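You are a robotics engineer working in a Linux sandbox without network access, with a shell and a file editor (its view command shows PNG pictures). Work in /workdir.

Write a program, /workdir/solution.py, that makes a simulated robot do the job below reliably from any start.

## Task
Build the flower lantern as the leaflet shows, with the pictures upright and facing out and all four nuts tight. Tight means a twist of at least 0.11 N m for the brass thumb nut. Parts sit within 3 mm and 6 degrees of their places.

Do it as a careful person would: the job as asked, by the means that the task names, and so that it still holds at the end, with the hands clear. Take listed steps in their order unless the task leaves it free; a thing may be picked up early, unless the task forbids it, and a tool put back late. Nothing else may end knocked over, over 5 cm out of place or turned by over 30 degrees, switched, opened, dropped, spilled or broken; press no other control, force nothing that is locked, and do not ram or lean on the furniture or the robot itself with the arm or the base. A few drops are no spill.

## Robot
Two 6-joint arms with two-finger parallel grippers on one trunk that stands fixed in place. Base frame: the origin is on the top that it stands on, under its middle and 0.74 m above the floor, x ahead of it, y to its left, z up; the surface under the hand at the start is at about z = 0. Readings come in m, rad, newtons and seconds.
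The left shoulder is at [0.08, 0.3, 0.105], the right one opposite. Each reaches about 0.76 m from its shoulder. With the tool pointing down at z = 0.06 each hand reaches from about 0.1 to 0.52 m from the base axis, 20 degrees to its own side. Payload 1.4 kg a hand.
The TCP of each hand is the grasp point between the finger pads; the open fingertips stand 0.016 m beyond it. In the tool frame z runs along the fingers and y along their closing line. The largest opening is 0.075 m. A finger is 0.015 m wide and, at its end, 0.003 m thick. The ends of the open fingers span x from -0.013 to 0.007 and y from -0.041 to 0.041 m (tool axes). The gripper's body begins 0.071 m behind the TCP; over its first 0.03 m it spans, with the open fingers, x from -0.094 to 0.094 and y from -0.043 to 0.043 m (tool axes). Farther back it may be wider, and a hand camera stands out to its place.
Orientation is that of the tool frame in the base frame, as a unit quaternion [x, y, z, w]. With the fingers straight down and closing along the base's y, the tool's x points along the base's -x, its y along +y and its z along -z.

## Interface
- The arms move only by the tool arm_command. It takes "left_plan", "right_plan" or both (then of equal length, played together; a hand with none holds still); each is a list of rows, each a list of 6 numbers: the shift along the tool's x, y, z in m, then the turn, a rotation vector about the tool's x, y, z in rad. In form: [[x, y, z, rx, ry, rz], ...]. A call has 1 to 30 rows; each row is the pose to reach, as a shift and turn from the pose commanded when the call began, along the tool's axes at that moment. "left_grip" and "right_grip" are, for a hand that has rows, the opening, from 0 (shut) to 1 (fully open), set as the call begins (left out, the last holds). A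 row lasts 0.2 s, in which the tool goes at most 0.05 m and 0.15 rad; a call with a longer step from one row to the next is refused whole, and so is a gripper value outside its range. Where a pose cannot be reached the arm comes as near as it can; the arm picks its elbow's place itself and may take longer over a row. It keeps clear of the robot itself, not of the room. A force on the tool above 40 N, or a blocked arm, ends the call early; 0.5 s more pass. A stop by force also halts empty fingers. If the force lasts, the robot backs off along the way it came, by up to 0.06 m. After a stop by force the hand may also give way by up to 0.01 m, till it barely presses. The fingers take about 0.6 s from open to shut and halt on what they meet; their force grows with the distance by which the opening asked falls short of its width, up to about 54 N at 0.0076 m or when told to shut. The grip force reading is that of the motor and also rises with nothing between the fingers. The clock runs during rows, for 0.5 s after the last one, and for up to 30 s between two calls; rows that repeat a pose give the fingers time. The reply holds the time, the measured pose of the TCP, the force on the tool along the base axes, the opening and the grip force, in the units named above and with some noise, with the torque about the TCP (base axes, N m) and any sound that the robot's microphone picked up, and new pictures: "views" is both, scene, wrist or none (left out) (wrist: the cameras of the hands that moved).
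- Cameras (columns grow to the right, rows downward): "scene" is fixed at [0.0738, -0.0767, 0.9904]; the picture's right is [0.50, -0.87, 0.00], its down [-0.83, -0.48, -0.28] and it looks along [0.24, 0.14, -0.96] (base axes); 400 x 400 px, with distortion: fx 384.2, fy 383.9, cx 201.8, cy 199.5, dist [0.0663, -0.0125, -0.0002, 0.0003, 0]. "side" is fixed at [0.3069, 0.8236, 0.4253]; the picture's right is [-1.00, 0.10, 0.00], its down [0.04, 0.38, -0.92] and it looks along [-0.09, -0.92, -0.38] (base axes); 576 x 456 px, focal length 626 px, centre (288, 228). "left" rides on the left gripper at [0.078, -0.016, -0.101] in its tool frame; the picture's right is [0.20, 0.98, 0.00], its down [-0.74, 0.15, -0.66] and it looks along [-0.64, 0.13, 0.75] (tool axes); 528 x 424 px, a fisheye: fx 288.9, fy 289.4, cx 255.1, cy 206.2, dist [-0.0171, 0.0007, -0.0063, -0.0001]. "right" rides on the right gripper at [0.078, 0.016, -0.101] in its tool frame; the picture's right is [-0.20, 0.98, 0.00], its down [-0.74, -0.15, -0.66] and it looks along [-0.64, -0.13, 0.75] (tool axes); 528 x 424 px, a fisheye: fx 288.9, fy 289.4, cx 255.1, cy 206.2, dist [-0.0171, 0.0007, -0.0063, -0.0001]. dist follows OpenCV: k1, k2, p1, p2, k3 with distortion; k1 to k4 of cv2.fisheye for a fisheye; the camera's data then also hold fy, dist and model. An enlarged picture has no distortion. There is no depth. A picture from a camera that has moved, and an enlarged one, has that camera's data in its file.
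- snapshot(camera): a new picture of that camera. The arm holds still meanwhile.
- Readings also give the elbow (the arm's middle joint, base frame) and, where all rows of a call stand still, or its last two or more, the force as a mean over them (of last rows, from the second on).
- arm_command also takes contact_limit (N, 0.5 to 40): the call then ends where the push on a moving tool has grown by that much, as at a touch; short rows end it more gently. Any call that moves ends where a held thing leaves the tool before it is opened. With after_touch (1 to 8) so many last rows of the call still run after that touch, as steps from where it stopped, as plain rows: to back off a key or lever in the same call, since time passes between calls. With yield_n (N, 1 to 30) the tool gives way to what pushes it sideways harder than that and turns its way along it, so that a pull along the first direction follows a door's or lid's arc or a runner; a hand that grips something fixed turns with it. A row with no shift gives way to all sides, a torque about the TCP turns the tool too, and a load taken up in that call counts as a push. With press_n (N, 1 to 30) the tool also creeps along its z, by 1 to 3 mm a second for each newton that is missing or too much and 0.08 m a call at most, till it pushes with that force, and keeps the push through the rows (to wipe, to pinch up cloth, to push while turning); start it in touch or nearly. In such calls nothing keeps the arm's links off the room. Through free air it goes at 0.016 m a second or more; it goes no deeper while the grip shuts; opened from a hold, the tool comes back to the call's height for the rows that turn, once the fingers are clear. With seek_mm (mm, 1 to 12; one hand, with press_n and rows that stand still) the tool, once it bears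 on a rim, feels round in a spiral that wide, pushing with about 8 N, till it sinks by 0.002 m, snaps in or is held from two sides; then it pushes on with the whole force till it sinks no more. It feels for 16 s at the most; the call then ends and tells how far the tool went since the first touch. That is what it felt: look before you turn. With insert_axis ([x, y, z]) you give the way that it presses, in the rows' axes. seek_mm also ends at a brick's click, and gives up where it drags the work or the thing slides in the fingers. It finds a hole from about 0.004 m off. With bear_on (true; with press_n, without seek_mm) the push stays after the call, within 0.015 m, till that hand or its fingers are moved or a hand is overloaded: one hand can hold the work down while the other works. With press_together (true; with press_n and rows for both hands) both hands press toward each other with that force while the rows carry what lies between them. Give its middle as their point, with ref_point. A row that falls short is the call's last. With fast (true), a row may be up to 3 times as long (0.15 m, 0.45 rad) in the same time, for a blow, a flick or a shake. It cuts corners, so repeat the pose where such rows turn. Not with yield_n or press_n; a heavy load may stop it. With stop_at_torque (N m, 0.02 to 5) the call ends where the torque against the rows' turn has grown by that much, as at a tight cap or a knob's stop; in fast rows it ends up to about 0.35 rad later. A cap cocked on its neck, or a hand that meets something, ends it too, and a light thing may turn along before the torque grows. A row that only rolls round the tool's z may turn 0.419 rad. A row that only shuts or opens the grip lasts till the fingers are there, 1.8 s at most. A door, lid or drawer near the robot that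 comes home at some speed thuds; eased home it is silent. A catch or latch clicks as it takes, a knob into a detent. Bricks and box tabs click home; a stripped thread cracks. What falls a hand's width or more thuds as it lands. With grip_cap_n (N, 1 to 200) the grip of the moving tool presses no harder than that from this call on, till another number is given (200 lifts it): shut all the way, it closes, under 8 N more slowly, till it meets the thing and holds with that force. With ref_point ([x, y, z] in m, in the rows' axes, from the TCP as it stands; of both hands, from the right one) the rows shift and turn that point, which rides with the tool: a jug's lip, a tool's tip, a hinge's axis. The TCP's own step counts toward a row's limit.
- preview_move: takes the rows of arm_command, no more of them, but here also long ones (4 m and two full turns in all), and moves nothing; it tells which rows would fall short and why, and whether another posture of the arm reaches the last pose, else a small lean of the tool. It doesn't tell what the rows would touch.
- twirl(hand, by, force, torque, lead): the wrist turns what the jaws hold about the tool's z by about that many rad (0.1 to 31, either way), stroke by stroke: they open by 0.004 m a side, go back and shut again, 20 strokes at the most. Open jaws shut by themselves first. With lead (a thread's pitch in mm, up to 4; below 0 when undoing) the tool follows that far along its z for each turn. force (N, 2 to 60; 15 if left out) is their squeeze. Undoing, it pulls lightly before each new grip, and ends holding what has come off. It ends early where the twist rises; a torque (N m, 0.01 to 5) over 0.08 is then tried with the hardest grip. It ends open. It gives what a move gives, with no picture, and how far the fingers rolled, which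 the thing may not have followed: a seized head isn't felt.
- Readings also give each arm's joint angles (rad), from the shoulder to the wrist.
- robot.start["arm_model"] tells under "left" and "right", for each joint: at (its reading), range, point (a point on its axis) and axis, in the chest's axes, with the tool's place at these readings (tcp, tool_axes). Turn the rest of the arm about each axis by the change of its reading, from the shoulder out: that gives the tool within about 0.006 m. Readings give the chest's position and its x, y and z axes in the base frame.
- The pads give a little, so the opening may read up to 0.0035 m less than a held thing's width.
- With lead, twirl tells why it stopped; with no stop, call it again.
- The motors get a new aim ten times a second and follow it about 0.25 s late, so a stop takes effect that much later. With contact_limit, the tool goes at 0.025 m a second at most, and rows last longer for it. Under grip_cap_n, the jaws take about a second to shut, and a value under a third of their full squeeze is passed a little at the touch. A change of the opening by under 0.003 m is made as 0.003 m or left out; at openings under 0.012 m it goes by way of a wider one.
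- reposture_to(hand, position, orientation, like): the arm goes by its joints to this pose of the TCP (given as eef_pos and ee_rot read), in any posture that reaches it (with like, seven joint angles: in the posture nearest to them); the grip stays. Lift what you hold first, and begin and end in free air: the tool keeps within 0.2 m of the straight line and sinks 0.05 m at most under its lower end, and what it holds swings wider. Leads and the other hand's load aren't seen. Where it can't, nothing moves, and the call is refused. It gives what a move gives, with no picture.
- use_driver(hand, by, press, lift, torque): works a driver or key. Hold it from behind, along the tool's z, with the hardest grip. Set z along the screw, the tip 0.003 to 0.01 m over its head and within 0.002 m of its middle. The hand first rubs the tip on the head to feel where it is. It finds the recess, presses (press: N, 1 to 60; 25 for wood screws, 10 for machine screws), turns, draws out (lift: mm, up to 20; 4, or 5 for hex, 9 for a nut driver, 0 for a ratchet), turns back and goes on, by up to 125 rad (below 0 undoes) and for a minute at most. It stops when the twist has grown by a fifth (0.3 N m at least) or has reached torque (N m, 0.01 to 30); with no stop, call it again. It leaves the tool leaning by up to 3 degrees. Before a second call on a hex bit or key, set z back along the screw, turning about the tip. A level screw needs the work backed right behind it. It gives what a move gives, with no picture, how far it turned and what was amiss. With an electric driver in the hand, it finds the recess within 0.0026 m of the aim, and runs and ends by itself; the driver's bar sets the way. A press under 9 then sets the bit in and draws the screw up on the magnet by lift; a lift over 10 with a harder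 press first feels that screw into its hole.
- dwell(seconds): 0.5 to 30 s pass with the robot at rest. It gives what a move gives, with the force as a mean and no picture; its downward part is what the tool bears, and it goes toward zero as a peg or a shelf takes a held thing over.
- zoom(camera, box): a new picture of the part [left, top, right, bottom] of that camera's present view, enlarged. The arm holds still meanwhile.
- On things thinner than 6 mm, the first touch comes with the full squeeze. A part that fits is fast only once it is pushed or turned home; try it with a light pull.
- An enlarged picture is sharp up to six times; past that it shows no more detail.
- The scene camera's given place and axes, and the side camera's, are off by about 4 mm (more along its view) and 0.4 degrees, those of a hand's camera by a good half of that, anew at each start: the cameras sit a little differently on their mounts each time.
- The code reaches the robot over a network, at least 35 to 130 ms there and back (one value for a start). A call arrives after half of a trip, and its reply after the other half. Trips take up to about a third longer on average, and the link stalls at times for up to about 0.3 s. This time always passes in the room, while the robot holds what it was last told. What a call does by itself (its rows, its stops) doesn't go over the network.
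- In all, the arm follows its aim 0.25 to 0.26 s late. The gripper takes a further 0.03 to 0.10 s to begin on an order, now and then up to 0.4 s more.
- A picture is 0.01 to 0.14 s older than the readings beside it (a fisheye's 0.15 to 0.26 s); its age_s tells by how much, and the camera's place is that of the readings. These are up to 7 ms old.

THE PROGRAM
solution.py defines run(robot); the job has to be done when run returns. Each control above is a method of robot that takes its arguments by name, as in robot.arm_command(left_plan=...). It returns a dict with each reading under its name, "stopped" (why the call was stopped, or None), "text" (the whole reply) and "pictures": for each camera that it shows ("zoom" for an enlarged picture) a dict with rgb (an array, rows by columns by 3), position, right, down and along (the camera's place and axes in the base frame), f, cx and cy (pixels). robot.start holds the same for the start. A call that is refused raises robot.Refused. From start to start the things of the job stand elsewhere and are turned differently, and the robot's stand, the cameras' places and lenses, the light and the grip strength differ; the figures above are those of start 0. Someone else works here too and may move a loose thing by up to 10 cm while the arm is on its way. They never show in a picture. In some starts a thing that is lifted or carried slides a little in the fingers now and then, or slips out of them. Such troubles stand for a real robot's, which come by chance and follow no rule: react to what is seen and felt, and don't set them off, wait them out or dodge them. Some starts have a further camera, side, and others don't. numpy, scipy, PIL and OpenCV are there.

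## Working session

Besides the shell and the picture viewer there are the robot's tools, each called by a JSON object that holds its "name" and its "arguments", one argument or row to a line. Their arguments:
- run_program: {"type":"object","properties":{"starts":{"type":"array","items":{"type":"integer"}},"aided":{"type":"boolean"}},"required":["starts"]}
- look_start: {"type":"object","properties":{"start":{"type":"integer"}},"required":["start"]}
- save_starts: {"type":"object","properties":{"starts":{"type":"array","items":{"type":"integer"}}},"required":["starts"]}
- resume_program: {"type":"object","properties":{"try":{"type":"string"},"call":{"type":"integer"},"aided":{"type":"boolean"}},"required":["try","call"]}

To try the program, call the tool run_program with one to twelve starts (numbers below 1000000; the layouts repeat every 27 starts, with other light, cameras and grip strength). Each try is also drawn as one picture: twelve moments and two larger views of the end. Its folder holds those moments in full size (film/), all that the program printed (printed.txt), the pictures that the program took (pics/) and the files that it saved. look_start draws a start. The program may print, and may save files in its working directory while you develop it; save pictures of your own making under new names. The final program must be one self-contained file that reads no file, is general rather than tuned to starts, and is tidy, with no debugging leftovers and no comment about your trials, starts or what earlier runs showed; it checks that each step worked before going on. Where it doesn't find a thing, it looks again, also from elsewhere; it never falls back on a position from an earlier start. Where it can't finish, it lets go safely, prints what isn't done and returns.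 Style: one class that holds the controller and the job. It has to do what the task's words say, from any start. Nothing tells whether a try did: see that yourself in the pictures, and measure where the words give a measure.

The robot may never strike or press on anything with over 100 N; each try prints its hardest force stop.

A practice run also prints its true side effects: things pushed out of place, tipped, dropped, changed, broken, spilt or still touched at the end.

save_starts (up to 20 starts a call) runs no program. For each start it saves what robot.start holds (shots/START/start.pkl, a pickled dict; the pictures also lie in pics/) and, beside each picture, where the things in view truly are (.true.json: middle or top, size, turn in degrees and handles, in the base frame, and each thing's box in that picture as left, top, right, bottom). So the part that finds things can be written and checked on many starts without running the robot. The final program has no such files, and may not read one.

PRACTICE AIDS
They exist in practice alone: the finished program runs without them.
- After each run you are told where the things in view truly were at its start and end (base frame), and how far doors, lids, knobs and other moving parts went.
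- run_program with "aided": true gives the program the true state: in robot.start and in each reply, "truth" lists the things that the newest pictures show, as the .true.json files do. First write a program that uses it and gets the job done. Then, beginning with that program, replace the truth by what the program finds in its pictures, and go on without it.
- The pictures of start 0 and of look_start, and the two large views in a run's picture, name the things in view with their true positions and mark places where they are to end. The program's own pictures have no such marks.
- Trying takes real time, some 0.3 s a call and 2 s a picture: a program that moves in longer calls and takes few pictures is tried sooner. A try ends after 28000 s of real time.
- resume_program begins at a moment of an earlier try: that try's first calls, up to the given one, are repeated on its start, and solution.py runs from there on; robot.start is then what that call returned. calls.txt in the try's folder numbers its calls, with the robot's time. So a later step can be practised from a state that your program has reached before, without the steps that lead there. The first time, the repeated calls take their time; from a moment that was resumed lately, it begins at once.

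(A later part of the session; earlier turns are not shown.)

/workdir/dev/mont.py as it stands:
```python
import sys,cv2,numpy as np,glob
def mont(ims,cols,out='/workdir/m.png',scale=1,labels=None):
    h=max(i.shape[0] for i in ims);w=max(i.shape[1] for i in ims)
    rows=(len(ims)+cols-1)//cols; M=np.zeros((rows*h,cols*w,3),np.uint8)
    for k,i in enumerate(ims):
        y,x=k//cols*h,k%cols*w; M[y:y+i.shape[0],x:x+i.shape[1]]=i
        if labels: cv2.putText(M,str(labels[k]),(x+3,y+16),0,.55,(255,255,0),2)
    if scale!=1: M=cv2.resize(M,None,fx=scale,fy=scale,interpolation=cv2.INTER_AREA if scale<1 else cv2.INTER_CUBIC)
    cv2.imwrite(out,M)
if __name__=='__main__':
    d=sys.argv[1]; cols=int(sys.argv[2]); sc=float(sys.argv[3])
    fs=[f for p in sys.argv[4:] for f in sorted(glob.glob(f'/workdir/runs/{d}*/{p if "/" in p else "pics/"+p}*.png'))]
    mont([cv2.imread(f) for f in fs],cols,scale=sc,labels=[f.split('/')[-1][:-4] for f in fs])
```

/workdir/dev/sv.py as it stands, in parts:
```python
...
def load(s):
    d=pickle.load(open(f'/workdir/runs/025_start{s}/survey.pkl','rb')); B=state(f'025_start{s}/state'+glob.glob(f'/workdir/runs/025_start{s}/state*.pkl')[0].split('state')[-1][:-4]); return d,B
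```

```bash
cd /workdir/dev; cat p4_plan.py
```

```text
    # ------------------------------------------------------------------ planning

    def loose(self, kind):
        return [thing for thing in self.things if thing.kind == kind and thing.state == "loose"]

    def placed(self, kind=None):
        return [thing for thing in self.things if thing.state == "placed" and kind in (None, thing.kind)]

    def free_seats(self, kind):
        """Where the missing parts of a kind belong, in the frame of the lantern's base."""
        top = POCKET_FLOOR + POST_H
        first = dict(candle=pose(Z * RECESS_FLOOR), post=pose([SPAN / 2, SPAN / 2, POCKET_FLOOR]),
                     panel=pose([0, -SPAN / 2, PLATE]), frame=pose(Z * top),
                     nut=pose([SPAN / 2, SPAN / 2, top + FRAME_T]), roof=pose(Z * (top + FRAME_T - LIP_H)))[kind]
        return np.array([seat for seat in spin(2, np.arange(COUNTS[kind]) * np.pi / 2) @ first
                         if all(np.linalg.norm((seat - part.seat)[:3, 3]) > 0.01 for part in self.placed(kind))])

    def free_spots(self, thing):
        """Some poses for setting a thing down, each in many turns: where it is, and the roomiest places on the mat."""
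        radius = np.linalg.norm(thing.shape.corners[:, :2], axis=1).max()
        spots = place(self.mat, MAT_SPOTS[(abs(MAT_SPOTS[:, :2]) < MAT_HALF - radius - 0.015).all(1)])
        room = np.minimum(KDTree(self.obstacles([thing])[:, :2]).query(spots[:, :2])[0] - radius, 0.06)
        picks = [np.r_[thing.pose[:2, 3], self.floor(thing.pose[:3, 3])]]
        for spot in spots[np.argsort(0.05 * spots[:, 0] - room)][:np.sum(room > 0.02)]:
            if len(picks) < 20 and np.linalg.norm(spot - picks, axis=1).min() > 0.035:
                picks.append(spot)
        return np.concatenate([pose(spot) @ spin(2, np.arange(0, 360, 15) * DEG) for spot in picks])

    @staticmethod
    def above(arm, tools, height, lean=2.0):
        """Poses over some others, the fingertips straight up, the hand leaning outward as the wrist needs it."""
        tips = tools[..., :3, 3] + tools[..., :3, 2] * FINGER_END
        outward = unit((tips - FOOT * [1, arm.side, 1]) * [1, 1, 0])
        leans = Rotation.from_rotvec(np.cross(outward, Z).reshape(-1, 3) * lean * height).as_matrix()
        raised = tools.copy()
        raised[..., :3, :3] = leans.reshape(*tips.shape, 3) @ tools[..., :3, :3]
        raised[..., :3, 3] = tips + Z * height - raised[..., :3, 2] * FINGER_END
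        return raised

    def reachable(self, arm, tools):
        """The first of some poses that an arm reaches with ease, or else the one that it reaches best."""
        return tools[np.argmax(np.minimum(self.slack(arm, self.aim(arm, np.array(tools))), 0.02))]

    def strain(self, arm, tools, rise=0.0, drop=0.0):
        """A cost for coming down to poses: low where the joints are well within their ranges and no step has just failed."""
        q = self.aim(arm, np.array([tools, self.above(arm, pose(Z * drop) @ tools, rise)]))
        slack = self.slack(arm, q).min(0)
        cost = 0.06 / (abs(slack) + 0.02) + 0.25 * abs(q[0, ..., 5]) + 0.4 * (not arm.anchors)
        cost = cost + sum(np.exp(-((q[0] - failed) ** 2).sum(-1) / 0.15) for failed in arm.shunned)
        return np.where(slack > 0.025, cost, np.inf)

    def crowding(self, arm, tool, top, cloud, width):
        """A cost for how near an open hand comes to things between two poses."""
        room = self.hand_clearance(arm, np.r_[[tool], line(tool, top, 0.012)], cloud, width)
        return max(0.0, 0.006 / room - 0.75) if room > 0.002 else np.inf

    def plan(self, thing, starts, ends, drop, grasps, costs, start_costs=0.0, end_costs=0.0):
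        """The best way to bring a thing from one of some like poses to one of some others; or None."""
        how, options = HANDLING[thing.kind], []
        for arm in self.arms.values():
            take = self.strain(arm, starts @ grasps[:, None], how.rise) + start_costs
            give = self.strain(arm, ends @ grasps[:, None], drop=drop) + end_costs
            total = costs[:, None, None] + take[:, :, None] + give[:, None]
            options += [(total[g, s, e], arm.name, g, s, e) for g, s, e in np.argwhere(np.isfinite(total))]
        cloud, blockers, best = self.obstacles([thing]), self.blockers(thing), None
        middle = place(thing.pose, thing.shape.corners).mean(0, keepdims=True)

        @functools.lru_cache(maxsize=None)
        def crowding(name, g, index, giving):
            arm, tool = self.arms[name], (ends if giving else starts)[index] @ grasps[g]
            if giving:
                return self.crowding(arm, tool, pose(Z * drop) @ tool, cloud, how.width + ROOM)
            top = self.above(arm, tool, how.rise)
            return self.crowding(arm, tool, top, cloud, how.gape) + 3 * self.hidden((top @ arm.mount)[:3, 3], middle, blockers)[0]

        for cost, name, g, s, e in sorted(options):
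            if best and cost >= best.cost:
                break
            for index, giving in ((s, False), (e, True)):
                cost += crowding(name, g, index, giving) if np.isfinite(cost) else 0
            if cost < (best.cost if best else np.inf):
                best = Record(cost=cost, thing=thing, arm=self.arms[name], grasp=grasps[g], start=starts[s], end=ends[e])
        return best

    def seatings(self, kind):
        """All poses in which a part of a kind fits into a free seat."""
        return (self.base.pose @ self.free_seats(kind)[:, None] @ HANDLING[kind].turns).reshape(-1, 4, 4)

    def plan_seating(self, thing):
        """The best way to bring a thing that stands upright to a seat; or None."""
        how, ends = HANDLING[thing.kind], self.seatings(thing.kind)
        starts = thing.pose @ how.turns
        plan = self.plan(thing, starts, ends, how.drop, how.grasps, how.costs)
        if thing.kind == "nut" and (not plan or plan.cost > 3.5):
            askew = [pose(Z * (NUT_MIDDLE + MM), X * angle * DEG) @ pose(-Z * NUT_MIDDLE) for angle in (0, 7, -7, 14, -14)]
            plan = self.plan(thing, np.concatenate([starts @ tilt for tilt in askew]), ends, how.drop, how.grasps, how.costs,
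                             np.repeat([0, 0.7, 0.7, 1.6, 1.6], len(starts)))
        return plan

    def plan_relay(self, thing):
        """The best way to move a thing that stands upright to a place from which it can be brought to a seat; or None."""
        how, spots, ends = HANDLING[thing.kind], self.free_spots(thing)[24:], self.seatings(thing.kind)
        next_time = np.min([self.strain(arm, spots @ how.grasps[:, None], how.rise)
                            + self.strain(arm, ends @ how.grasps[:, None], drop=how.drop).min(1, keepdims=True)
                            for arm in self.arms.values()], axis=(0, 1))
        return self.plan(thing, thing.pose @ how.turns, spots, 0.03, how.grasps, how.costs, end_costs=next_time)

    def plan_seating_held(self, arm):
        """The best seat for the part that a hand holds, as it now lies in the fingers; or None."""
        how, cloud, ends = HANDLING[arm.held.kind], self.obstacles(), self.seatings(arm.held.kind)
        tools = ends @ inverse(arm.in_hand)
        costs = self.strain(arm, tools, drop=how.drop - 0.004)
        for i in np.flatnonzero(np.isfinite(costs)):
            costs[i] += self.crowding(arm, tools[i], pose(Z * how.drop) @ tools[i], cloud, how.width + ROOM)
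        return Record(cost=costs.min(), thing=arm.held, arm=arm, end=ends[costs.argmin()]) if np.isfinite(costs.min()) else None

    def plan_tipping(self, thing):
        """The best way to tip a thing a quarter turn toward upright, or else to lay it where that can be done; or None.

        The hand leans one way as it takes the thing and the other way as it lets go.
        """
        def grasps(tilt, leans):
            return inverse(resting(kind, tilt)) @ np.array([
                grasp((way.along + 0.0025 * (lean < -20), 0), heading * DEG, lean * DEG, way.tips) for heading, lean in leans])

        kind, cloud = thing.kind, self.obstacles([thing])
        how, way, lying = HANDLING[kind], TIPPING[kind], resting(kind, np.pi / 2)
        tipping, plain = [(0, -32), (180, 47)], list(itertools.product((0, 180), range(-20, 35, 10)))
        tilt = np.pi if tilt_of(thing.pose) > 135 * DEG else np.pi / 2
        either_end = np.array([np.eye(4), pose(Z * POST_H, X * np.pi)])
        starts = thing.pose @ (how.turns if tilt == np.pi else either_end[:2 if kind == "post" else 1])
        spots = self.free_spots(thing)
        next_time = np.full(len(spots), np.inf)
        for arm, held in itertools.product(self.arms.values(), grasps(np.pi / 2, tipping)):
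            costs, hand = self.strain(arm, spots @ lying @ held, how.rise), gripper_shape(arm.side, round(how.gape / MM) + 10)
            for i in np.flatnonzero(costs < np.minimum(next_time, 2.5)):
                at = spots[i:i + 1] @ lying
                if self.clearance([(hand, at @ held), (thing.shape, at)], cloud, floor=False) > 0.012:
                    next_time[i] = costs[i]
        tipped = pose(Z * 0.002 * (kind != "post")) @ spots @ resting(kind, tilt - way.angle)
        return (self.plan(thing, starts, tipped, 0.03, grasps(tilt, tipping), np.zeros(2),
                          end_costs=np.minimum(next_time, 5) * (tilt == np.pi))
                or self.plan(thing, starts, spots @ resting(kind, tilt), 0.03, grasps(tilt, plain), np.zeros(len(plain)),
                             end_costs=next_time))

    def stowing(self, arm, panel, grasps):
        """For some grasps of a panel: a cost for bringing it to a seat, or else back into its stand."""
        return np.minimum(self.strain(arm, self.seatings("panel") @ grasps[:, None], drop=HANDLING["panel"].drop).min(1),
                          self.strain(arm, panel.home @ spin(2, [0, np.pi]) @ grasps[:, None], drop=0.03).min(1) + 1.5)

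    def plan_scoop(self, panel, at):
        """The best way to hook a finger under an edge of a fallen panel at some pose; or None.

        The fingers may slant against it, since it turns to lie flat between them as they shut and rise.
        """
        cloud, options, best = self.obstacles([panel]), [], None
        upward = np.sign((at @ EDGE_SPOTS)[:, 2, 1])
        later = {arm.name: self.stowing(arm, panel, TOP_GRASPS).min() for arm in self.arms.values()}
        for slant, (depth, under) in itertools.product(np.arange(0, 61, 12) * DEG, ((0.012, 0.005), (0.009, 0.004), (0.006, 0.003))):
            reach, gape = pose(Z * (depth - FINGER_END)), depth * np.tan(slant) + PANEL_T / np.cos(slant) + 2 * under
            scoops = EDGE_SPOTS @ np.array([pose(-Y * up * PANEL_T / 2, X * up * slant) @ pose(Y * up * (gape / 2 - under))
                                            for up in upward]) @ reach
            for arm in self.arms.values():
                tools = at @ scoops
                costs = np.maximum(self.strain(arm, tools, PANEL_H), self.strain(arm, tools @ pose(-Z * 0.03)))
                costs += slant ** 2 + 0.015 / depth + 0.5 * EDGE_SPOTS[:, 2, 2] + later[arm.name]
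                options += [Record(cost=costs[i], thing=panel, arm=arm, scoop=scoops[i], gape=gape, grasp=EDGE_SPOTS[i] @ reach)
                            for i in np.flatnonzero(np.isfinite(costs))]
        for plan in sorted(options, key=lambda plan: plan.cost):
            if best and plan.cost >= best.cost:
                break
            tool = at @ plan.scoop
            plan.cost += self.crowding(plan.arm, tool, tool @ pose(-Z * 0.03), cloud, plan.gape)
            if plan.cost < (best.cost if best else np.inf):
                best = plan
        return best

    def plan_slide(self, panel):
        """The shortest way to draw a panel that lies on the mat to the mat's edge, where it can be scooped up; or None."""
        if not 0 < place(panel.pose, panel.shape.corners)[:, 2].max() - MAT_TOP < 0.012:
            return None
        start, cloud = pose(place(panel.pose, Z * PANEL_H / 2)), self.obstacles([panel])
        lying = pose(rotation=np.cross(panel.pose[:3, 1], Z) * np.sign(panel.pose[2, 1])) @ inverse(start) @ panel.pose
        side = max(panel.pose[:3, 0], panel.pose[:3, 2], key=lambda axis: abs(axis[0]))
        squared = wrap(yaw_of(self.mat) - np.arctan2(side[1], side[0]), np.pi / 2)
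        spots = place(self.mat, MAT_EDGES[::3, :3] - 0.022 * MAT_EDGES[::3, 6:9])
        grasps = np.array([grasp((0, 0), heading * DEG, lean * DEG, -0.005) for heading in range(0, 360, 30) for lean in (5, 20)])
        room = min(self.clearance([(panel.shape, panel.pose[None])], cloud, floor=False), 0.006) - 0.002
        for spot, yaw in itertools.product(sorted(spots, key=lambda spot: np.linalg.norm(spot - start[:3, 3])), (squared, 0)):
            way = line(start, pose(spot + Z * PANEL_T / 2, Z * yaw))
            poses = way @ lying
            if self.clearance([(panel.shape, poses)], cloud, floor=False) > room and self.plan_scoop(panel, poses[-1]):
                options = [(cost, name, g) for name, arm in self.arms.items()
                           for g, cost in enumerate(self.strain(arm, np.r_[[start], way][:, None] @ grasps, 0.03).max(0))]
                for cost, name, g in sorted(options):
                    arm, tools = self.arms[name], np.array([start, way[-1]]) @ grasps[g]
                    if np.isfinite(cost) and self.hand_clearance(arm, pose(Z * 0.012) @ line(*tools), cloud, SLIDE_GAPE) > 0.008:
                        return Record(thing=panel, arm=arm, tools=tools, end=poses[-1])
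        return None

    def plan_regrip(self, arm):
        """Where to stand a held panel on an edge, and how to grip it next: at its top, or on the way there; or None."""
        cloud, spots = self.obstacles(), place(self.mat, TABLE_SPOTS[::5])
        footing = max(FOOTINGS, key=lambda footing: 0.2 * footing.frame[2, 2] - (arm.in_hand @ footing.frame)[2, 2])
        frame = footing.frame @ spin(2, np.pi * (arm.in_hand[1, 1] < 0))
        if footing is FOOTINGS[0]:
            grasps = frame @ TOP_GRASPS
            later = 2 * self.stowing(arm, arm.held, grasps)
        else:
            sides = [side for side in (1, -1) if side * frame[2, 0] > -0.5] + [0]
            grasps = frame @ np.array([grasp((side * (footing.width / 2 - 0.02), 0), 0, -side * 45 * DEG, footing.height - 0.024)
                                       for side in sides])
            later = 3 * (np.array(sides) == 0)
        spots[:, 2] = self.floor(spots)
        even = np.ptp([self.floor(spots + corner) for corner in prism(square(PANEL_H), 0, 0)], axis=0) == 0
        spots = spots[even & (spots[:, 0] > 0) & (KDTree(cloud[:, :2]).query(spots[:, :2])[0] > PANEL_H / 2 + ROOM)]
        ends = np.concatenate([pose(spot) @ spin(2, np.arange(0, 360, 15) * DEG) for spot in spots]) @ inverse(frame)
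        before, after, best = ends @ inverse(arm.in_hand), ends @ grasps[:, None], None
        costs = self.strain(arm, before, drop=0.03) + self.strain(arm, after, drop=0.03) + later[:, None]
        costs += self.floor(ends[:, :3, 3]) == 0
        for g, e in sorted(np.argwhere(np.isfinite(costs)), key=lambda index: costs[tuple(index)]):
            if best and costs[g, e] >= best.cost:
                break
            cost = costs[g, e] + 3 * self.crowding(arm, before[e], after[g, e], cloud, 2 * CAGE_GAPE)
            if cost < (best.cost if best else np.inf):
                best = Record(cost=cost, end=ends[e], grasp=grasps[g])
        return best

    @staticmethod
    def overreach(points):
        """How far some points lie beyond the range in which an arm turns the lantern's nuts with ease."""
        feet = np.array([FOOT[:2] * [1, side] for side in HANDS.values()])
        return np.maximum(np.linalg.norm(points[..., None, :2] - feet, axis=-1).min(-1) - EASY_REACH, 0)

    def roomy_spot(self, part, turning):
        """Where to draw the lantern: away from a part and toward an arm, by a free way, with room to turn it if asked.

        Nuts count for less than the other things, since they give way.
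        """
        def room(skip):
            cloud = KDTree(place(inverse(self.base.pose), self.obstacles([self.base, *self.placed(), *skip]))[:, :2])
            on_way = cloud.query(np.linspace(0, shifts[:, :2], 5), p=np.inf)[0] - BASE / 2
            at_end = cloud.query(shifts[:, :2])[0] - BASE / np.sqrt(2) if turning else on_way[-1]
            return np.minimum(at_end, on_way.min(0) + max(ROOM - on_way[0, 0], 0))

        shifts = np.array(list(itertools.product(*[np.arange(-14, 15) * 0.005] * 2, [0])))
        centres = place(level(self.base.pose), shifts)
        on_mat = (MAT_HALF - BASE / 2 - abs(place(inverse(self.mat), centres)[:, :2])).min(1)
        others = np.array([thing.pose[:3, 3] for thing in self.loose("nut") * turning + [part]])
        apart = np.minimum(np.linalg.norm(centres[:, None] - others, axis=2), 0.15).min(1)
        return centres[np.argmax(5 * np.minimum(np.minimum(room(self.loose("nut")), on_mat), ROOM) + np.minimum(room([]), 0.008)
                                 + 0.3 * apart - 0.2 * self.overreach(centres) - 0.04 * np.linalg.norm(shifts, axis=1))]

    def plan_steering(self, part):
        """How best to move the lantern, by a part of it, so that it suits the next part; or None.

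        For a panel it is also turned, till its empty sides can be reached.
        """
        middle, turning = self.base.pose[:3, 3], part.kind == "panel"
        centre = self.roomy_spot(part, turning)
        if not turning and np.linalg.norm(centre - middle) < 0.012:
            return None
        half = 20 * turning
        bases = pose(centre) @ spin(2, np.arange(-half, half + 1) * 10 * DEG) @ pose(-middle) @ self.base.pose
        costs = 0.02 * abs(np.arange(-half, half + 1))
        if turning:
            how = HANDLING["panel"]
            tools = bases[:, None, None] @ self.free_seats("panel")[:, None] @ how.grasps
            seating = np.min([(self.strain(arm, tools, drop=how.drop) + self.strain(arm, part.pose @ how.grasps, how.rise)
                               + how.costs).min(2) for arm in self.arms.values()], axis=0)
            costs = costs + np.minimum(seating, seating.min() + 4).sum(1)
        best = None
        for handle, arm in itertools.product(self.placed("frame") or self.placed("panel") or self.placed("post"), self.arms.values()):
            how, cloud = HANDLING[handle.kind], self.obstacles([handle])
            grasps = (how.turns[:, None] @ how.grasps).reshape(-1, 4, 4)
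            strain = self.strain(arm, bases[:, None] @ handle.on_base @ grasps, how.rise)
            strain[half] = np.maximum(strain[half], self.strain(arm, handle.pose @ grasps, how.rise))
            worst = np.r_[np.maximum.accumulate(strain[half::-1])[:0:-1], np.maximum.accumulate(strain[half:])]
            total = costs[:, None] + 0.4 * (worst + np.tile(how.costs, len(how.turns))) + 1.5 * (not arm.anchors)
            for g in np.argsort(total.min(0)):
                end, tool = np.argmin(total[:, g]), handle.pose @ grasps[g]
                if total[end, g] >= (best.cost if best else np.inf):
                    break
                cost = total[end, g] + self.crowding(arm, tool, self.above(arm, tool, how.rise), cloud, how.gape)
                if cost < (best.cost if best else np.inf):
                    best = Record(cost=cost, thing=handle, arm=arm, grasp=grasps[g], start=handle.pose,
                                  bases=bases[np.linspace(half, end, abs(end - half) + 1).round().astype(int)])
        return best

    def plan_stroke(self, arm, axis):
        """The clockwise turn of the tool round a nut on its rod that runs it down the fastest; or None.

        Its rows are spaced so that no joint moves fast enough to take the fingers off the nut's axis.
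        """
        radial, best = axis - FOOT * [1, arm.side, 1], None
        headings = np.arctan2(radial[1], radial[0]) + np.arange(120, -121, -2.5) * DEG
        for lean in range(0, 34, 3):
            tools = pose(axis) @ spin(2, headings) @ grasp((0, 0), 0, lean * DEG, 0.0045)
            q = self.aim(arm, tools)
            lengths = (abs(np.gradient(q, axis=0)) / STROKE_STEPS).max(1)
            runs, count = ndimage.label((self.slack(arm, q) > 0.035) & (lengths < 0.3))
            for inside in (np.flatnonzero(runs == run + 1) for run in range(count)):
                angle, reached = headings[inside[0]] - headings[inside[-1]], np.cumsum(lengths[inside])
                pace = angle / (reached[-1] + 6)
                if angle > 60 * DEG and (not best or pace > best.pace):
                    rows = np.searchsorted(reached, np.linspace(reached[0], reached[-1], int(reached[-1]) + 2))
                    best = Record(arm=arm, pace=pace, angle=angle, tools=tools[inside[rows]])
        return best
```

```bash
cd /workdir/runs/046_start1000; python3 - <<'E'
import glob, json, os
fs=sorted(glob.glob('pics/*.json'), key=lambda f:int(os.path.basename(f).split('_')[0]))
print(len(fs)); print(open(fs[5]).read()[:600])
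for f in fs[-175:]:
    d=json.load(open(f))
    p=d.get('position'); a=d.get('along')
    print(os.path.basename(f)[:-5], [round(x,3) for x in p] if p else None, [round(x,2) for x in a] if a else None, end=' | ')
E
```

```text
387
{"position": [0.28, -0.2817, 0.2843], "right": [0.1821, 0.979, 0.0915], "down": [0.3662, -0.1539, 0.9178], "along": [0.9125, -0.1336, -0.3865], "f": 288.9, "cx": 255.1, "cy": 206.2, "fy": 289.4, "dist": [-0.0171, 0.0007, -0.0063, -0.0001], "model": "fisheye", "age_s": 0.182}
674_zoom [0.305, -0.274, 0.258] [0.32, 0.58, -0.75] | 687_zoom [0.2, -0.276, 0.145] [0.46, -0.63, -0.62] | 688_zoom [0.2, -0.276, 0.145] [0.46, -0.63, -0.62] | 694_zoom [0.206, -0.278, 0.118] [0.42, -0.62, -0.66] | 695_zoom [0.206, -0.278, 0.118] [0.42, -0.62, -0.66] | 698_zoom [0.271, -0.297, 0.265] [0.74, 0.07, -0.67] | 699_zoom [0.271, -0.297, 0.265] [0.74, 0.07, -0.67] | 710_zoom [0.271, -0.296, 0.249] [0.74, 0.08, -0.66] | 711_zoom [0.271, -0.296, 0.249] [0.74, 0.08, -0.66] | 713_zoom [0.271, -0.296, 0.249] [0.74, 0.08, -0.66] | 714_zoom [0.271, -0.296, 0.249] [0.74, 0.08, -0.66] | 715_zoom [0.271, -0.296, 0.249] [0.74, 0.08, -0.66] | 716_zoom [0.271, -0.296, 0.249] [0.74, 0.08, -0.66] | 725_zoom [0.338, -0.377, 0.249] [0.22, 0.72, -0.66] | 726_zoom [0.338, -0.377, 0.249] [0.22, 0.72, -0.66] | 734_zoom [0.341, -0.379, 0.247] [0.19, 0.73, -0.65] | 735_zoom [0.341, -0.379, 0.247] [0.19, 0.73, -0.65] | 743_zoom [0.341, -0.374, 0.252] [0.19, 0.69, -0.69] | 744_zoom [0.341, -0.374, 0.252] [0.19, 0.69, -0.69] | 753_zoom [0.342, -0.376, 0.251] [0.15, 0.7, -0.7] | 754_zoom [0.342, -0.376, 0.251] [0.15, 0.7, -0.7] | 760_zoom [0.354, -0.373, 0.254] [0.06, 0.68, -0.73] | 761_zoom [0.354, -0.373, 0.254] [0.06, 0.68, -0.73] | 765_zoom [0.36, -0.373, 0.253] [0.0, 0.69, -0.73] | 766_zoom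 [0.36, -0.373, 0.253] [0.0, 0.69, -0.73] | 786_zoom [0.302, -0.281, 0.255] [0.79, 0.04, -0.62] | 787_zoom [0.302, -0.281, 0.255] [0.79, 0.04, -0.62] | 793_zoom [0.309, -0.28, 0.23] [0.75, 0.03, -0.66] | 794_zoom [0.309, -0.28, 0.23] [0.75, 0.03, -0.66] | 804_zoom [0.338, -0.261, 0.257] [0.78, 0.03, -0.63] | 805_zoom [0.338, -0.261, 0.257] [0.78, 0.03, -0.63] | 807_zoom [0.274, -0.176, 0.126] [0.33, -0.81, -0.48] | 808_zoom [0.274, -0.176, 0.126] [0.33, -0.81, -0.48] | 812_zoom [0.28, -0.175, 0.098] [0.3, -0.82, -0.5] | 813_zoom [0.28, -0.175, 0.098] [0.3, -0.82, -0.5] | 816_zoom [0.357, -0.201, 0.25] [0.8, 0.27, -0.53] | 817_zoom [0.357, -0.201, 0.25] [0.8, 0.27, -0.53] | 823_zoom [0.358, -0.199, 0.232] [0.81, 0.28, -0.52] | 824_zoom [0.358, -0.199, 0.232] [0.81, 0.28, -0.52] | 826_zoom [0.357, -0.199, 0.232] [0.8, 0.28, -0.53] | 827_zoom [0.357, -0.199, 0.232] [0.8, 0.28, -0.53] | 828_zoom [0.357, -0.199, 0.232] [0.8, 0.28, -0.53] | 829_zoom [0.357, -0.199, 0.232] [0.8, 0.28, -0.53] | 837_zoom [0.415, -0.267, 0.232] [0.34, 0.8, -0.49] | 838_zoom [0.415, -0.267, 0.232] [0.34, 0.8, -0.49] | 846_zoom [0.414, -0.265, 0.229] [0.34, 0.8, -0.49] | 847_zoom [0.414, -0.265, 0.229] [0.34, 0.8, -0.49] | 856_zoom [0.419, -0.267, 0.229] [0.3, 0.81, -0.49] | 857_zoom [0.419, -0.267, 0.229] [0.3, 0.81, -0.49] | 865_zoom [0.418, -0.266, 0.228] [0.31, 0.81, -0.49] | 866_zoom [0.418, -0.266, 0.228] [0.31, 0.81, -0.49] | 874_zoom [0.418, -0.265, 0.228] [0.3, 0.82, -0.49] | 875_zoom [0.418, -0.265, 0.228] [0.3, 0.82, -0.49] | 883_zoom [0.418, -0.264, 0.228] [0.3, 0.82, -0.49] | 884_zoom [0.418, -0.264, 0.228] [0.3, 0.82, -0.49] | 891_zoom [0.409, -0.256, 0.232] [0.36, 0.76, -0.54] | 892_zoom [0.409, -0.256, 0.232] [0.36, 0.76, -0.54] | 898_zoom [0.372, -0.085, 0.233] [0.63, -0.56, -0.54]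 | 899_zoom [0.372, -0.085, 0.233] [0.63, -0.56, -0.54] | 915_zoom [0.347, -0.154, 0.231] [0.83, -0.03, -0.55] | 916_zoom [0.347, -0.154, 0.231] [0.83, -0.03, -0.55] | 921_zoom [0.337, -0.145, 0.233] [0.86, -0.11, -0.5] | 922_zoom [0.337, -0.145, 0.233] [0.86, -0.11, -0.5] | 943_zoom [0.309, -0.183, 0.255] [0.78, 0.09, -0.61] | 944_zoom [0.309, -0.183, 0.255] [0.78, 0.09, -0.61] | 951_zoom [0.315, -0.181, 0.23] [0.75, 0.09, -0.66] | 952_zoom [0.315, -0.181, 0.23] [0.75, 0.09, -0.66] | 963_zoom [0.253, -0.199, 0.253] [0.78, 0.09, -0.62] | 964_zoom [0.253, -0.199, 0.253] [0.78, 0.09, -0.62] | 966_zoom [0.284, -0.425, 0.136] [0.65, -0.53, -0.55] | 967_zoom [0.284, -0.425, 0.136] [0.65, -0.53, -0.55] | 973_zoom [0.286, -0.429, 0.11] [0.62, -0.51, -0.6] | 974_zoom [0.286, -0.429, 0.11] [0.62, -0.51, -0.6] | 983_zoom [0.085, -0.45, 0.222] [0.9, -0.07, -0.42] | 984_zoom [0.085, -0.45, 0.222] [0.9, -0.07, -0.42] | 987_zoom [0.19, -0.34, 0.23] [0.56, -0.6, -0.57] | 988_zoom [0.19, -0.34, 0.23] [0.56, -0.6, -0.57] | 990_zoom [0.135, -0.184, 0.212] [0.83, 0.09, -0.55] | 991_zoom [0.135, -0.184, 0.212] [0.83, 0.09, -0.55] | 993_zoom [0.172, -0.307, 0.257] [0.69, -0.48, -0.54] | 994_zoom [0.172, -0.307, 0.257] [0.69, -0.48, -0.54] | 996_zoom [0.171, -0.134, 0.23] [0.81, 0.11, -0.57] | 997_zoom [0.171, -0.134, 0.23] [0.81, 0.11, -0.57] | 999_zoom [0.124, -0.216, 0.22] [0.85, 0.34, -0.4] | 1000_zoom [0.124, -0.216, 0.22] [0.85, 0.34, -0.4] | 1002_zoom [0.19, -0.505, 0.248] [0.76, 0.49, -0.42] | 1003_zoom [0.19, -0.505, 0.248] [0.76, 0.49, -0.42] | 1005_zoom [0.137, -0.274, 0.257] [0.52, 0.61, -0.59] | 1006_zoom [0.137, -0.274, 0.257] [0.52, 0.61, -0.59] | 1008_zoom [0.173, -0.051, 0.268] [0.84, -0.23, -0.49] | 1009_zoom [0.173, -0.051, 0.268] [0.84, -0.23, -0.49] | 1011_zoom [0.214, -0.175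, 0.289] [0.81, -0.1, -0.58] | 1012_zoom [0.214, -0.175, 0.289] [0.81, -0.1, -0.58] | 1016_zoom [0.16, -0.548, 0.218] [0.84, 0.22, -0.5] | 1017_zoom [0.16, -0.548, 0.218] [0.84, 0.22, -0.5] | 1019_zoom [0.198, -0.31, 0.268] [0.32, -0.77, -0.55] | 1020_zoom [0.198, -0.31, 0.268] [0.32, -0.77, -0.55] | 1022_zoom [0.064, -0.078, 0.244] [0.89, -0.17, -0.43] | 1023_zoom [0.064, -0.078, 0.244] [0.89, -0.17, -0.43] | 1028_zoom [0.168, -0.36, 0.247] [0.86, -0.09, -0.51] | 1029_zoom [0.168, -0.36, 0.247] [0.86, -0.09, -0.51] | 1031_zoom [0.173, -0.408, 0.243] [0.79, 0.29, -0.53] | 1032_zoom [0.173, -0.408, 0.243] [0.79, 0.29, -0.53] | 1034_zoom [0.171, -0.355, 0.26] [0.76, -0.28, -0.58] | 1035_zoom [0.171, -0.355, 0.26] [0.76, -0.28, -0.58] | 1037_zoom [0.146, -0.162, 0.211] [0.85, 0.26, -0.46] | 1038_zoom [0.146, -0.162, 0.211] [0.85, 0.26, -0.46] | 1040_zoom [0.387, -0.485, 0.128] [0.14, 0.86, -0.49] | 1041_zoom [0.387, -0.485, 0.128] [0.14, 0.86, -0.49] | 1045_zoom [0.154, -0.447, 0.225] [0.89, 0.16, -0.43] | 1046_zoom [0.154, -0.447, 0.225] [0.89, 0.16, -0.43] | 1048_zoom [0.093, -0.404, 0.224] [0.86, -0.07, -0.5] | 1049_zoom [0.093, -0.404, 0.224] [0.86, -0.07, -0.5] | 1053_zoom [0.131, -0.297, 0.242] [0.78, -0.44, -0.45] | 1054_zoom [0.131, -0.297, 0.242] [0.78, -0.44, -0.45] | 1056_zoom [0.203, -0.431, 0.209] [0.82, 0.27, -0.5] | 1057_zoom [0.203, -0.431, 0.209] [0.82, 0.27, -0.5] | 1059_zoom [0.187, -0.129, 0.258] [0.6, -0.63, -0.5] | 1060_zoom [0.187, -0.129, 0.258] [0.6, -0.63, -0.5] | 1062_zoom [0.099, -0.237, 0.272] [0.83, 0.33, -0.46] | 1063_zoom [0.099, -0.237, 0.272] [0.83, 0.33, -0.46] | 1065_zoom [0.187, -0.312, 0.275] [0.74, 0.29, -0.61] | 1066_zoom [0.187, -0.312, 0.275] [0.74, 0.29, -0.61] | 1068_zoom [0.174, -0.244, 0.263] [0.74, -0.35, -0.58] | 1069_zoom [0.174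, -0.244, 0.263] [0.74, -0.35, -0.58] | 1072_zoom [0.127, -0.042, 0.264] [0.86, -0.11, -0.5] | 1073_zoom [0.127, -0.042, 0.264] [0.86, -0.11, -0.5] | 1075_zoom [0.164, -0.318, 0.267] [0.67, 0.53, -0.52] | 1076_zoom [0.164, -0.318, 0.267] [0.67, 0.53, -0.52] | 1078_zoom [0.2, -0.36, 0.246] [0.84, 0.27, -0.48] | 1079_zoom [0.2, -0.36, 0.246] [0.84, 0.27, -0.48] | 1081_zoom [0.179, -0.277, 0.265] [0.75, 0.33, -0.57] | 1082_zoom [0.179, -0.277, 0.265] [0.75, 0.33, -0.57] | 1086_zoom [0.151, -0.424, 0.231] [0.86, 0.18, -0.48] | 1087_zoom [0.151, -0.424, 0.231] [0.86, 0.18, -0.48] | 1089_zoom [0.194, -0.415, 0.287] [0.8, 0.02, -0.59] | 1090_zoom [0.194, -0.415, 0.287] [0.8, 0.02, -0.59] | 1094_zoom [0.149, -0.392, 0.237] [0.9, -0.06, -0.43] | 1095_zoom [0.149, -0.392, 0.237] [0.9, -0.06, -0.43] | 1097_zoom [0.142, -0.398, 0.243] [0.84, 0.29, -0.46] | 1098_zoom [0.142, -0.398, 0.243] [0.84, 0.29, -0.46] | 1100_zoom [0.147, -0.406, 0.235] [0.84, 0.14, -0.53] | 1101_zoom [0.147, -0.406, 0.235] [0.84, 0.14, -0.53] | 1103_zoom [0.151, -0.249, 0.242] [0.85, 0.28, -0.44] | 1104_zoom [0.151, -0.249, 0.242] [0.85, 0.28, -0.44] | 1108_zoom [0.176, -0.312, 0.237] [0.83, -0.24, -0.5] | 1109_zoom [0.176, -0.312, 0.237] [0.83, -0.24, -0.5] | 1111_zoom [0.143, -0.35, 0.262] [0.81, -0.07, -0.58] | 1112_zoom [0.143, -0.35, 0.262] [0.81, -0.07, -0.58] | 1114_zoom [0.129, -0.248, 0.244] [0.76, 0.33, -0.56] | 1115_zoom [0.129, -0.248, 0.244] [0.76, 0.33, -0.56] | 1117_zoom [0.198, -0.277, 0.269] [0.83, -0.17, -0.54] | 1118_zoom [0.198, -0.277, 0.269] [0.83, -0.17, -0.54] | 1120_zoom [0.224, -0.082, 0.295] [0.76, -0.24, -0.61] | 1121_zoom [0.224, -0.082, 0.295] [0.76, -0.24, -0.61] | 1123_zoom [0.16, -0.224, 0.256] [0.55, -0.56, -0.62] | 1124_zoom [0.16, -0.224, 0.256] [0.55, -0.56, -0.62] | 1127_zoom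 [0.062, -0.249, 0.254] [0.72, 0.4, -0.57] | 1128_zoom [0.062, -0.249, 0.254] [0.72, 0.4, -0.57] | 1130_zoom [0.251, -0.135, 0.289] [0.76, -0.31, -0.58] | 1131_zoom [0.251, -0.135, 0.289] [0.76, -0.31, -0.58] | 1133_zoom [0.137, -0.187, 0.223] [0.84, -0.08, -0.53] | 1134_zoom [0.137, -0.187, 0.223] [0.84, -0.08, -0.53] | 1136_zoom [0.147, -0.307, 0.217] [0.87, -0.12, -0.48] | 1137_zoom [0.147, -0.307, 0.217] [0.87, -0.12, -0.48] | 1141_zoom [0.193, -0.3, 0.276] [0.7, -0.29, -0.65] | 1142_zoom [0.193, -0.3, 0.276] [0.7, -0.29, -0.65] | 1144_zoom [0.158, -0.282, 0.269] [0.7, -0.42, -0.57] | 1145_zoom [0.158, -0.282, 0.269] [0.7, -0.42, -0.57] | 1149_zoom [0.12, -0.366, 0.232] [0.89, 0.01, -0.45] | 1150_zoom [0.12, -0.366, 0.232] [0.89, 0.01, -0.45] | 1152_zoom [0.18, -0.349, 0.232] [0.82, 0.11, -0.57] | 1153_zoom [0.18, -0.349, 0.232] [0.82, 0.11, -0.57] | 1155_zoom [0.397, -0.488, 0.128] [0.02, 0.87, -0.49] | 1156_zoom [0.397, -0.488, 0.128] [0.02, 0.87, -0.49] | 
```

```bash
cd /workdir/dev; cat dm.py; cat p1_arm.py
```

```text
import sys,glob,cv2
from mont import mont
d=glob.glob(f'/workdir/runs/{sys.argv[1]}')[0]; cols=int(sys.argv[2]); sc=float(sys.argv[3]); fs=[]
for a in sys.argv[4:]:
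    lo,hi=(a.split('-')+[a])[:2]
    for n in range(int(lo),int(hi)+1): fs+=(glob.glob(f'{d}/dbg/{n:04d}.jpg') or sorted(glob.glob(f'{d}/pics/{n:03d}_*.png')))[:1]
mont([cv2.imread(f) for f in fs],cols,scale=sc,labels=[f.split('/')[-1][:-4] for f in fs]); print(len(fs))
    # ------------------------------------------------------------------ kinematics and the arms' errors

    @staticmethod
    def forward(arm, q):
        """The tool's poses for joint angles."""
        q, s = np.moveaxis(q, -1, 0), arm.side
        return (pose(FOOT * [1, s, 1]) @ spin(2, -s * q[0]) @ pose(X * SHOULDER) @ spin(1, q[1]) @ pose(Z * UPPER)
                @ spin(1, q[2] - BEND) @ pose(Z * FORE) @ spin(1, q[3] + BEND) @ pose(Z * WRIST)
                @ spin(0, -s * (q[4] - np.pi / 2)) @ spin(2, -s * q[5]) @ pose(TOOL))

    @staticmethod
    def joints(arm, tools):
        """The joint angles for tool poses; beyond the arm's reach, the elbow's is out of range."""
        s = arm.side
        x, y, z = np.moveaxis(tools[..., :3, 3] - tools[..., :3, :3] @ TOOL - FOOT * [1, s, 1], -1, 0)
        swing = np.arctan2(y, x)
        rest = spin(2, -swing) @ tools
        pitch, sway = np.arctan2(rest[..., 0, 2], rest[..., 2, 2]) % (2 * np.pi), -np.arcsin(np.clip(rest[..., 1, 2], -1, 1))
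        rest = spin(0, -sway) @ spin(1, -pitch) @ rest
        out, up = np.hypot(x, y) - SHOULDER - WRIST * np.sin(pitch), z - WRIST * np.cos(pitch)
        elbow = np.arccos(np.clip((out ** 2 + up ** 2 - UPPER ** 2 - FORE ** 2) / (2 * UPPER * FORE), -1, 1))
        shoulder = np.arctan2(out, up) - np.arctan2(FORE * np.sin(elbow), UPPER + FORE * np.cos(elbow))
        elbow = elbow + BEND
        return np.stack([-s * swing, shoulder, elbow, pitch - shoulder - elbow, np.pi / 2 - s * sway,
                         -s * np.arctan2(rest[..., 1, 0], rest[..., 0, 0])], -1)

    def slack(self, arm, q):
        """How far joint angles are from their stops, and from folding the hand onto the arm's foot or upper arm."""
        tools, upper = self.forward(self.arms["left"], q * [0, 1, 1, 1, 1, 1]), spin(1, q[..., 1])[..., :3, 2]
        true = q + self.joint_error(arm, q, arm.error)
        slack = np.min([q - Q_MIN, Q_MAX - q, true - Q_MIN + OVERTRAVEL, Q_MAX + OVERTRAVEL - true], axis=0).min(-1)
        for centre, radius in HAND_BALLS:
            point = (tools @ centre)[..., :3] - FOOT
            from_foot, point = point - Z * np.clip(point[..., 2:], -FOOT[2], 0), point - X * SHOULDER
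            from_arm = point - upper * np.clip((point * upper).sum(-1, keepdims=True), 0, UPPER)
            slack = np.minimum(slack, 3 * (np.linalg.norm([from_foot, from_arm], axis=-1).min(0) - radius))
        return slack

    @staticmethod
    def joint_error(arm, q, error):
        pitches = np.cumsum(q[..., 1:4], -1) - [0, BEND, 0]
        levers = np.cumsum((np.sin(pitches) * [UPPER, FORE, 0.15])[..., ::-1], -1)[..., ::-1]
        total = error[OFFSET] + error[GAIN] * (q - Q_USUAL) + error[LASH] * arm.lash + error[PLAY]
        total[..., 1:4] += error[SAG] * (levers - [0.3, 0.27, 0.03])
        return total

    @staticmethod
    def foot_error(arm, error):
        foot = FOOT * [1, arm.side, 1]
        return pose(foot + error[FOOT_ERROR][:3], error[FOOT_ERROR][3:]) @ pose(-foot)

    def tool(self, arm, q=None, error=None):
        """Where the tool truly is, now or at other readings."""
        q, error = arm.q if q is None else q, arm.error if error is None else error
        return self.foot_error(arm, error) @ self.forward(arm, q + self.joint_error(arm, q, error))

    def eye(self, arm, error=None):
        """Where a hand's camera truly is."""
        error = arm.error if error is None else error
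        return self.tool(arm, error=error) @ arm.mount @ pose(error[MOUNT][:3], error[MOUNT][3:])

    def aim(self, arm, tools):
        """The readings at which the tool truly has these poses."""
        q = self.joints(arm, inverse(self.foot_error(arm, arm.error)) @ tools)
        return q - self.joint_error(arm, q - self.joint_error(arm, q, arm.error), arm.error)

    def eye_slope(self, arm):
        eye = self.eye(arm)
        return np.array([gap(eye, self.eye(arm, arm.error + step)) for step in 1e-5 * np.eye(len(arm.error))]).T / 1e-5

    def eye_cov(self, arm):
        slope = self.eye_slope(arm)
        return slope @ arm.cov @ slope.T

    def learn(self, arm, eye, information):
        """Updates an arm's error model with a measured pose of its camera (an iterated Kalman step)."""
        before, noise = arm.error, inverse(information + np.eye(6)) + spread(0.05 * MM, 0.02 * DEG)
        for _ in range(2):
            slope = self.eye_slope(arm)
            gain = arm.cov @ slope.T @ inverse(slope @ arm.cov @ slope.T + noise)
            arm.error = before + gain @ (gap(self.eye(arm), eye) + slope @ (arm.error - before))
        cov = arm.cov - gain @ slope @ arm.cov
        arm.cov = (cov + cov.T) / 2

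    def set_reading(self, arm, read):
        """Takes a new reading of the tool; the joints' play is forgotten as they move."""
        arm.read, q = read, self.joints(arm, read)
        if arm.q is not None:
            keep = np.ones(len(arm.error))
            keep[PLAY] = np.exp(-np.maximum(abs(q - arm.q) - 0.001, 0) / 0.15 - 0.002)
            arm.error = arm.error * keep
            arm.cov = arm.cov * np.outer(keep, keep) + np.diag((1 - keep ** 2) * ERROR_SIZES ** 2)
            arm.lash = np.clip(arm.lash + (q - arm.q) / np.maximum(-arm.error[LASH], BACKLASH), -1, 1)
        arm.q = q

    # ------------------------------------------------------------------ moving

    def take_readings(self, reply):
        for name, arm in self.arms.items():
            self.set_reading(arm, pose(reply[name + "_eef_pos"], Rotation.from_quat(reply[name + "_ee_rot"]).as_matrix()))
            arm.opening, arm.force, arm.torque = (np.array(reply[f"{name}_{key}"]) for key in ("opening", "contact_force", "torque"))

    def send(self, arm, reads, width=None, **options):
        """Commands a row of poses, given as readings. Returns whether the robot went through with them."""
        if width is not None:
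            arm.width = min(width, FULL_OPENING)
            options[arm.name + "_grip"] = arm.width / FULL_OPENING
        for first in range(0, len(reads), 30):
            steps = inverse(arm.command) @ reads[first:first + 30]
            rows = np.c_[steps[:, :3, 3], Rotation.from_matrix(steps[:, :3, :3]).as_rotvec()]
            reply = self.robot.arm_command(**{arm.name + "_plan": rows.tolist()}, **options)
            self.take_readings(reply)
            self.stopped = bool(reply["stopped"]) or "out of reach" in reply["text"]
            if self.stopped:
                self.restart(arm, reply[arm.name + "_joint angles"])
                return False
            arm.command = reads[first:first + 30][-1]
        return True

    def restart(self, arm, posture):
        """After a move that was cut short: commands the pose that the tool has, from which the next rows count."""
        arm.command, arm.bias = arm.read, np.zeros(6)
        with contextlib.suppress(self.robot.Refused):
            self.take_readings(self.robot.reposture_to(
                hand=arm.name, position=arm.read[:3, 3].tolist(), like=[float(angle) for angle in posture],
                orientation=Rotation.from_matrix(arm.read[:3, :3]).as_quat().tolist()))

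    def follow(self, arm, corners, stride=0.045, hold=1, **options):
        """Moves along straight lines between joint angles, in rows no longer than a stride."""
        path, most = [self.joints(arm, arm.command)], 0.435 if options.get("fast") else 0.135
        for corner in np.clip(corners, Q_MIN + 0.003, Q_MAX - 0.003):
            count = 1
            while True:
                leg = np.linspace(path[-1], corner, count + 1)
                reads = self.forward(arm, leg)
                turns = Rotation.from_matrix(reads[:-1, :3, :3].transpose(0, 2, 1) @ reads[1:, :3, :3]).magnitude()
                longest = max(np.linalg.norm(np.diff(reads[:, :3, 3], axis=0), axis=1).max() / stride, turns.max() / most)
                if longest <= 1:
                    break
                count = max(count + 1, int(count * longest))
            path += list(leg[1:])
        return self.send(arm, self.forward(arm, np.array(path[1:] + path[-1:] * hold)), **options)

    def glide(self, arm, *targets, stride=0.015, lead=1.0, **options):
        """Moves the tool along straight lines, leading each joint by what its backlash and friction hold back."""
        stops = [self.tool(arm), *targets]
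        path = self.aim(arm, np.concatenate([line(a, b, stride, 0.11) for a, b in itertools.pairwise(stops)]))
        if self.slack(arm, path).min() < -0.004:
            raise Trouble("a pose is out of reach")
        way = np.tanh((np.diff(np.r_[[arm.q], path], axis=0) * (len(path) / 0.0015)) ** 3)
        arm.goal = path[-1] + (arm.lash - way[-1]) * arm.error[LASH]
        path += (arm.lash - way) * arm.error[LASH] + lead * STICTION * way + arm.bias
        return self.follow(arm, path, **options)

    def settle(self, arm, target, within, points=((0, 0, 0),), axes=np.eye(4), tries=10):
        """Repeats a move till some points of the tool frame are in place, within a length along each axis.

        Returns whether they came near, and were not held up by something.
        """
        def miss():
            return np.linalg.norm((place(self.tool(arm), points) - place(target, points)) @ axes[:3, :3] / within, axis=1).max()

        bias = arm.bias
        for attempt in range(tries):
            if miss() < 1 + attempt / tries:
                return True
            self.glide(arm, target, lead=0.6, hold=0)
            arm.bias = np.clip(arm.bias + 0.3 * np.clip(arm.goal - arm.q, -0.005, 0.005), -0.02, 0.02)
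        if miss() > 3:
            arm.bias = bias
        return miss() <= 3

    def drag(self, arm, targets):
        """Moves the tool through some poses against friction, leading each joint by as much as it has lagged."""
        lead, stops = np.zeros(6), [self.tool(arm), *targets]
        path = self.aim(arm, np.concatenate([line(a, b, 0.012, 0.2) for a, b in itertools.pairwise(stops)]))
        for q in [*path, path[-1], path[-1]]:
            if not self.follow(arm, [q + lead], stride=0.008, hold=0):
                return
            lead = np.clip(lead + 0.6 * (q - arm.q), -DRAG_TORQUES / STIFFNESS, DRAG_TORQUES / STIFFNESS)
        self.follow(arm, [arm.q])

    def grip(self, arm, width, force=200, rows=2):
        """Opens or shuts the fingers where they are."""
        self.send(arm, np.array([arm.command] * rows), width, grip_cap_n=force)

    # ------------------------------------------------------------------ keeping clear

    def floor(self, points):
        """The height of the mat, or of the bare top, under some points."""
        return MAT_TOP * (abs(place(inverse(self.mat), points)[..., :2]) < MAT_HALF).all(-1)

    def obstacles(self, skip=()):
        """Points on everything that stands in the way."""
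        clouds = [place(thing.pose, thing.shape.dots) for thing in self.things
                  if thing.state not in ("held", "lost") and not any(thing is other for other in skip)]
        return np.concatenate(clouds + [POLE, self.ceiling])

    def clearance(self, parts, cloud, floor=True):
        """The least distance of shapes, each at a row of poses, from a cloud of points, the floor and the leaflet."""
        least = 0.03
        for shape, poses in parts:
            corners = shape.corners @ poses[:, :3, :3].transpose(0, 2, 1) + poses[:, None, :3, 3]
            on_mat = place(inverse(self.mat), corners)
            over = (abs(on_mat[..., :2]) < MAT_HALF + 0.003).all(-1)
            leaflet = (MAT_HALF[0] + LEAFLET_GAP - on_mat[..., 0]) * np.cos(LEAFLET_LEAN) + corners[..., 2] * np.sin(LEAFLET_LEAN)
            least = min(least, leaflet.min(), (corners[..., 2] - over * MAT_TOP).min() + (0.002 if floor else 0.03))
            for at, low, high in zip(poses, corners.min(1) - least, corners.max(1) + least):
                near = cloud[((cloud > low) & (cloud < high)).all(1)]
                if len(near):
                    local = np.c_[(near - at[:3, 3]) @ at[:3, :3], np.ones(len(near))].T
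                    least = min(least, *((planes @ local).max(0).min() for planes in shape.solids))
                if least < 0:
                    return least
        return least

    def hand_clearance(self, arm, tools, cloud, width=None):
        """The clearance of a hand at a row of poses, with what it holds unless another opening is given; the other arm is parked."""
        parts = [(gripper_shape(arm.side, round((arm.opening if width is None else width) / MM)), tools)]
        if arm.held and width is None:
            parts.append((arm.held.shape, tools @ arm.in_hand))
        return self.clearance(parts, np.r_[cloud, PARKED_ARM * [1, -arm.side, 1]])

    def route(self, arm, goal, width):
        """The corners of the shortest way to some joint angles through a roadmap, keeping clear of everything.

        Only near its ends may the way be as narrow as they are. A held thing, which may slide, gets more room.
        """
        ends, cloud = np.array([arm.q, goal]), self.obstacles()
        heights = np.array([0.02, 0.04, 0.07, 0.1, 0.14, 0.2])
        raised = self.aim(arm, np.concatenate([pose(Z * height) @ self.tool(arm, ends) for height in heights]))
        swung = np.concatenate([ends - np.eye(6)[1] * height / 0.33 for height in heights])
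        high = np.c_[ends[:, 0], np.tile(PARKED[1:], (2, 1))]
        plain = np.r_[ends, raised, swung, high, (high + ends) / 2, (high + swung[-4:-2]) / 2]
        scattered = np.repeat(swung, 6, axis=0) + self.rng.normal(size=(6 * len(swung), 6)) * [0.12, 0.1, 0.15, 0.2, 0.15, 0.2]
        margins, tips = (0.024, 0.014, 0.005)[not arm.held:], self.tool(arm, ends)[:, :2, 3]
        for margin, nodes in itertools.product(margins, (plain, np.r_[plain, scattered])):
            room = np.array([self.hand_clearance(arm, self.tool(arm, q)[None], cloud, width) for q in nodes])
            nodes = nodes[np.r_[True, True, ((room > margin) & (self.slack(arm, nodes) > 0.01))[2:]]]
            lengths, free = np.linalg.norm((nodes[:, None] - nodes) * LEVERS, axis=2) + 0.02, set()

            def is_free(i, j):
                leg = np.linspace(nodes[i], nodes[j], int(lengths[i, j] / 0.008))
                tools, slack = self.tool(arm, leg), self.slack(arm, leg)
                away = np.linalg.norm(tools[:, None, :2, 3] - tips, axis=2)
                enough = np.minimum((room[:2] - 0.001 + 0.15 * np.maximum(away - 0.015, 0)).min(1), margin)
                return slack.min() >= min(slack[0], slack[-1], 0) and all(
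                    self.hand_clearance(arm, tools[k, None], cloud, width) >= enough[k] for k in self.rng.permutation(len(leg)))

            for _ in range(400):
                before, way = dijkstra(lengths, indices=1, return_predecessors=True)[1], [0]
                if before[0] < 0:
                    break
                while way[-1] != 1:
                    way.append(before[way[-1]])
                for i, j in itertools.pairwise(way):
                    if (i, j) not in free and not is_free(i, j):
                        lengths[i, j] = lengths[j, i] = 0
                        break
                    free.add((i, j))
                else:
                    return nodes[way[1:]]
        raise Trouble(f"the {arm.name} hand finds no free way")

    def travel(self, arm, target, width=None):
        """Goes to a pose round everything that stands in the way; if it is stopped, it goes back to the last corner."""
        arm.goal = self.aim(arm, target)
        if self.slack(arm, arm.goal) < 0:
            raise Trouble("a pose is out of reach")
        way = np.r_[[arm.q], self.route(arm, arm.goal, width)] + arm.bias
        if not self.follow(arm, way[1:], width=width) or abs(arm.q - arm.goal).max() > 0.1:
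            misses = np.linalg.norm((np.linspace(way[:-1], way[1:]) - arm.q) * LEVERS, axis=2).min(0)
            self.follow(arm, [way[misses.argmin()]])
            raise Trouble(f"the {arm.name} hand was stopped on its way")
```

```bash
cd /workdir/dev; python3 - <<'E'
import glob,cv2
from mont import mont
d='/workdir/runs/046_start1000/pics/'
ns=[963,964,966,967,973,974,983,984,987,988,1040,1041]
fs=[glob.glob(d+f'{n:03d}_*.png')[0] for n in ns]
mont([cv2.resize(cv2.imread(f),(480,400)) for f in fs],4,scale=1.0,labels=[f.split('/')[-1][:-4] for f in fs])
E
sed -n 895,925p /workdir/runs/046_start1000/calls.txt | tr '\n' ';'
```

```text
895 1127.3 s zoom;896 1128.6 s arm_command;897 1129.8 s arm_command;898 1131.1 s arm_command;899 1132.1 s arm_command;900 1133.1 s arm_command;901 1133.9 s arm_command;902 1134.7 s arm_command;903 1135.7 s arm_command;904 1136.9 s arm_command;905 1138.2 s arm_command;906 1138.5 s zoom;907 1138.6 s zoom;908 1142.6 s arm_command;909 1143.0 s zoom;910 1143.1 s zoom;911 1144.9 s arm_command;912 1145.9 s arm_command;913 1147.3 s arm_command;914 1148.1 s arm_command;915 1150.4 s arm_command;916 1150.7 s zoom;917 1150.8 s zoom;918 1152.3 s arm_command;919 1154.6 s arm_command;920 1155.4 s reposture_to;921 1157.0 s arm_command;922 1158.2 s arm_command;923 1160.6 s arm_command;924 1161.7 s arm_command;925 1164.0 s arm_command;
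```

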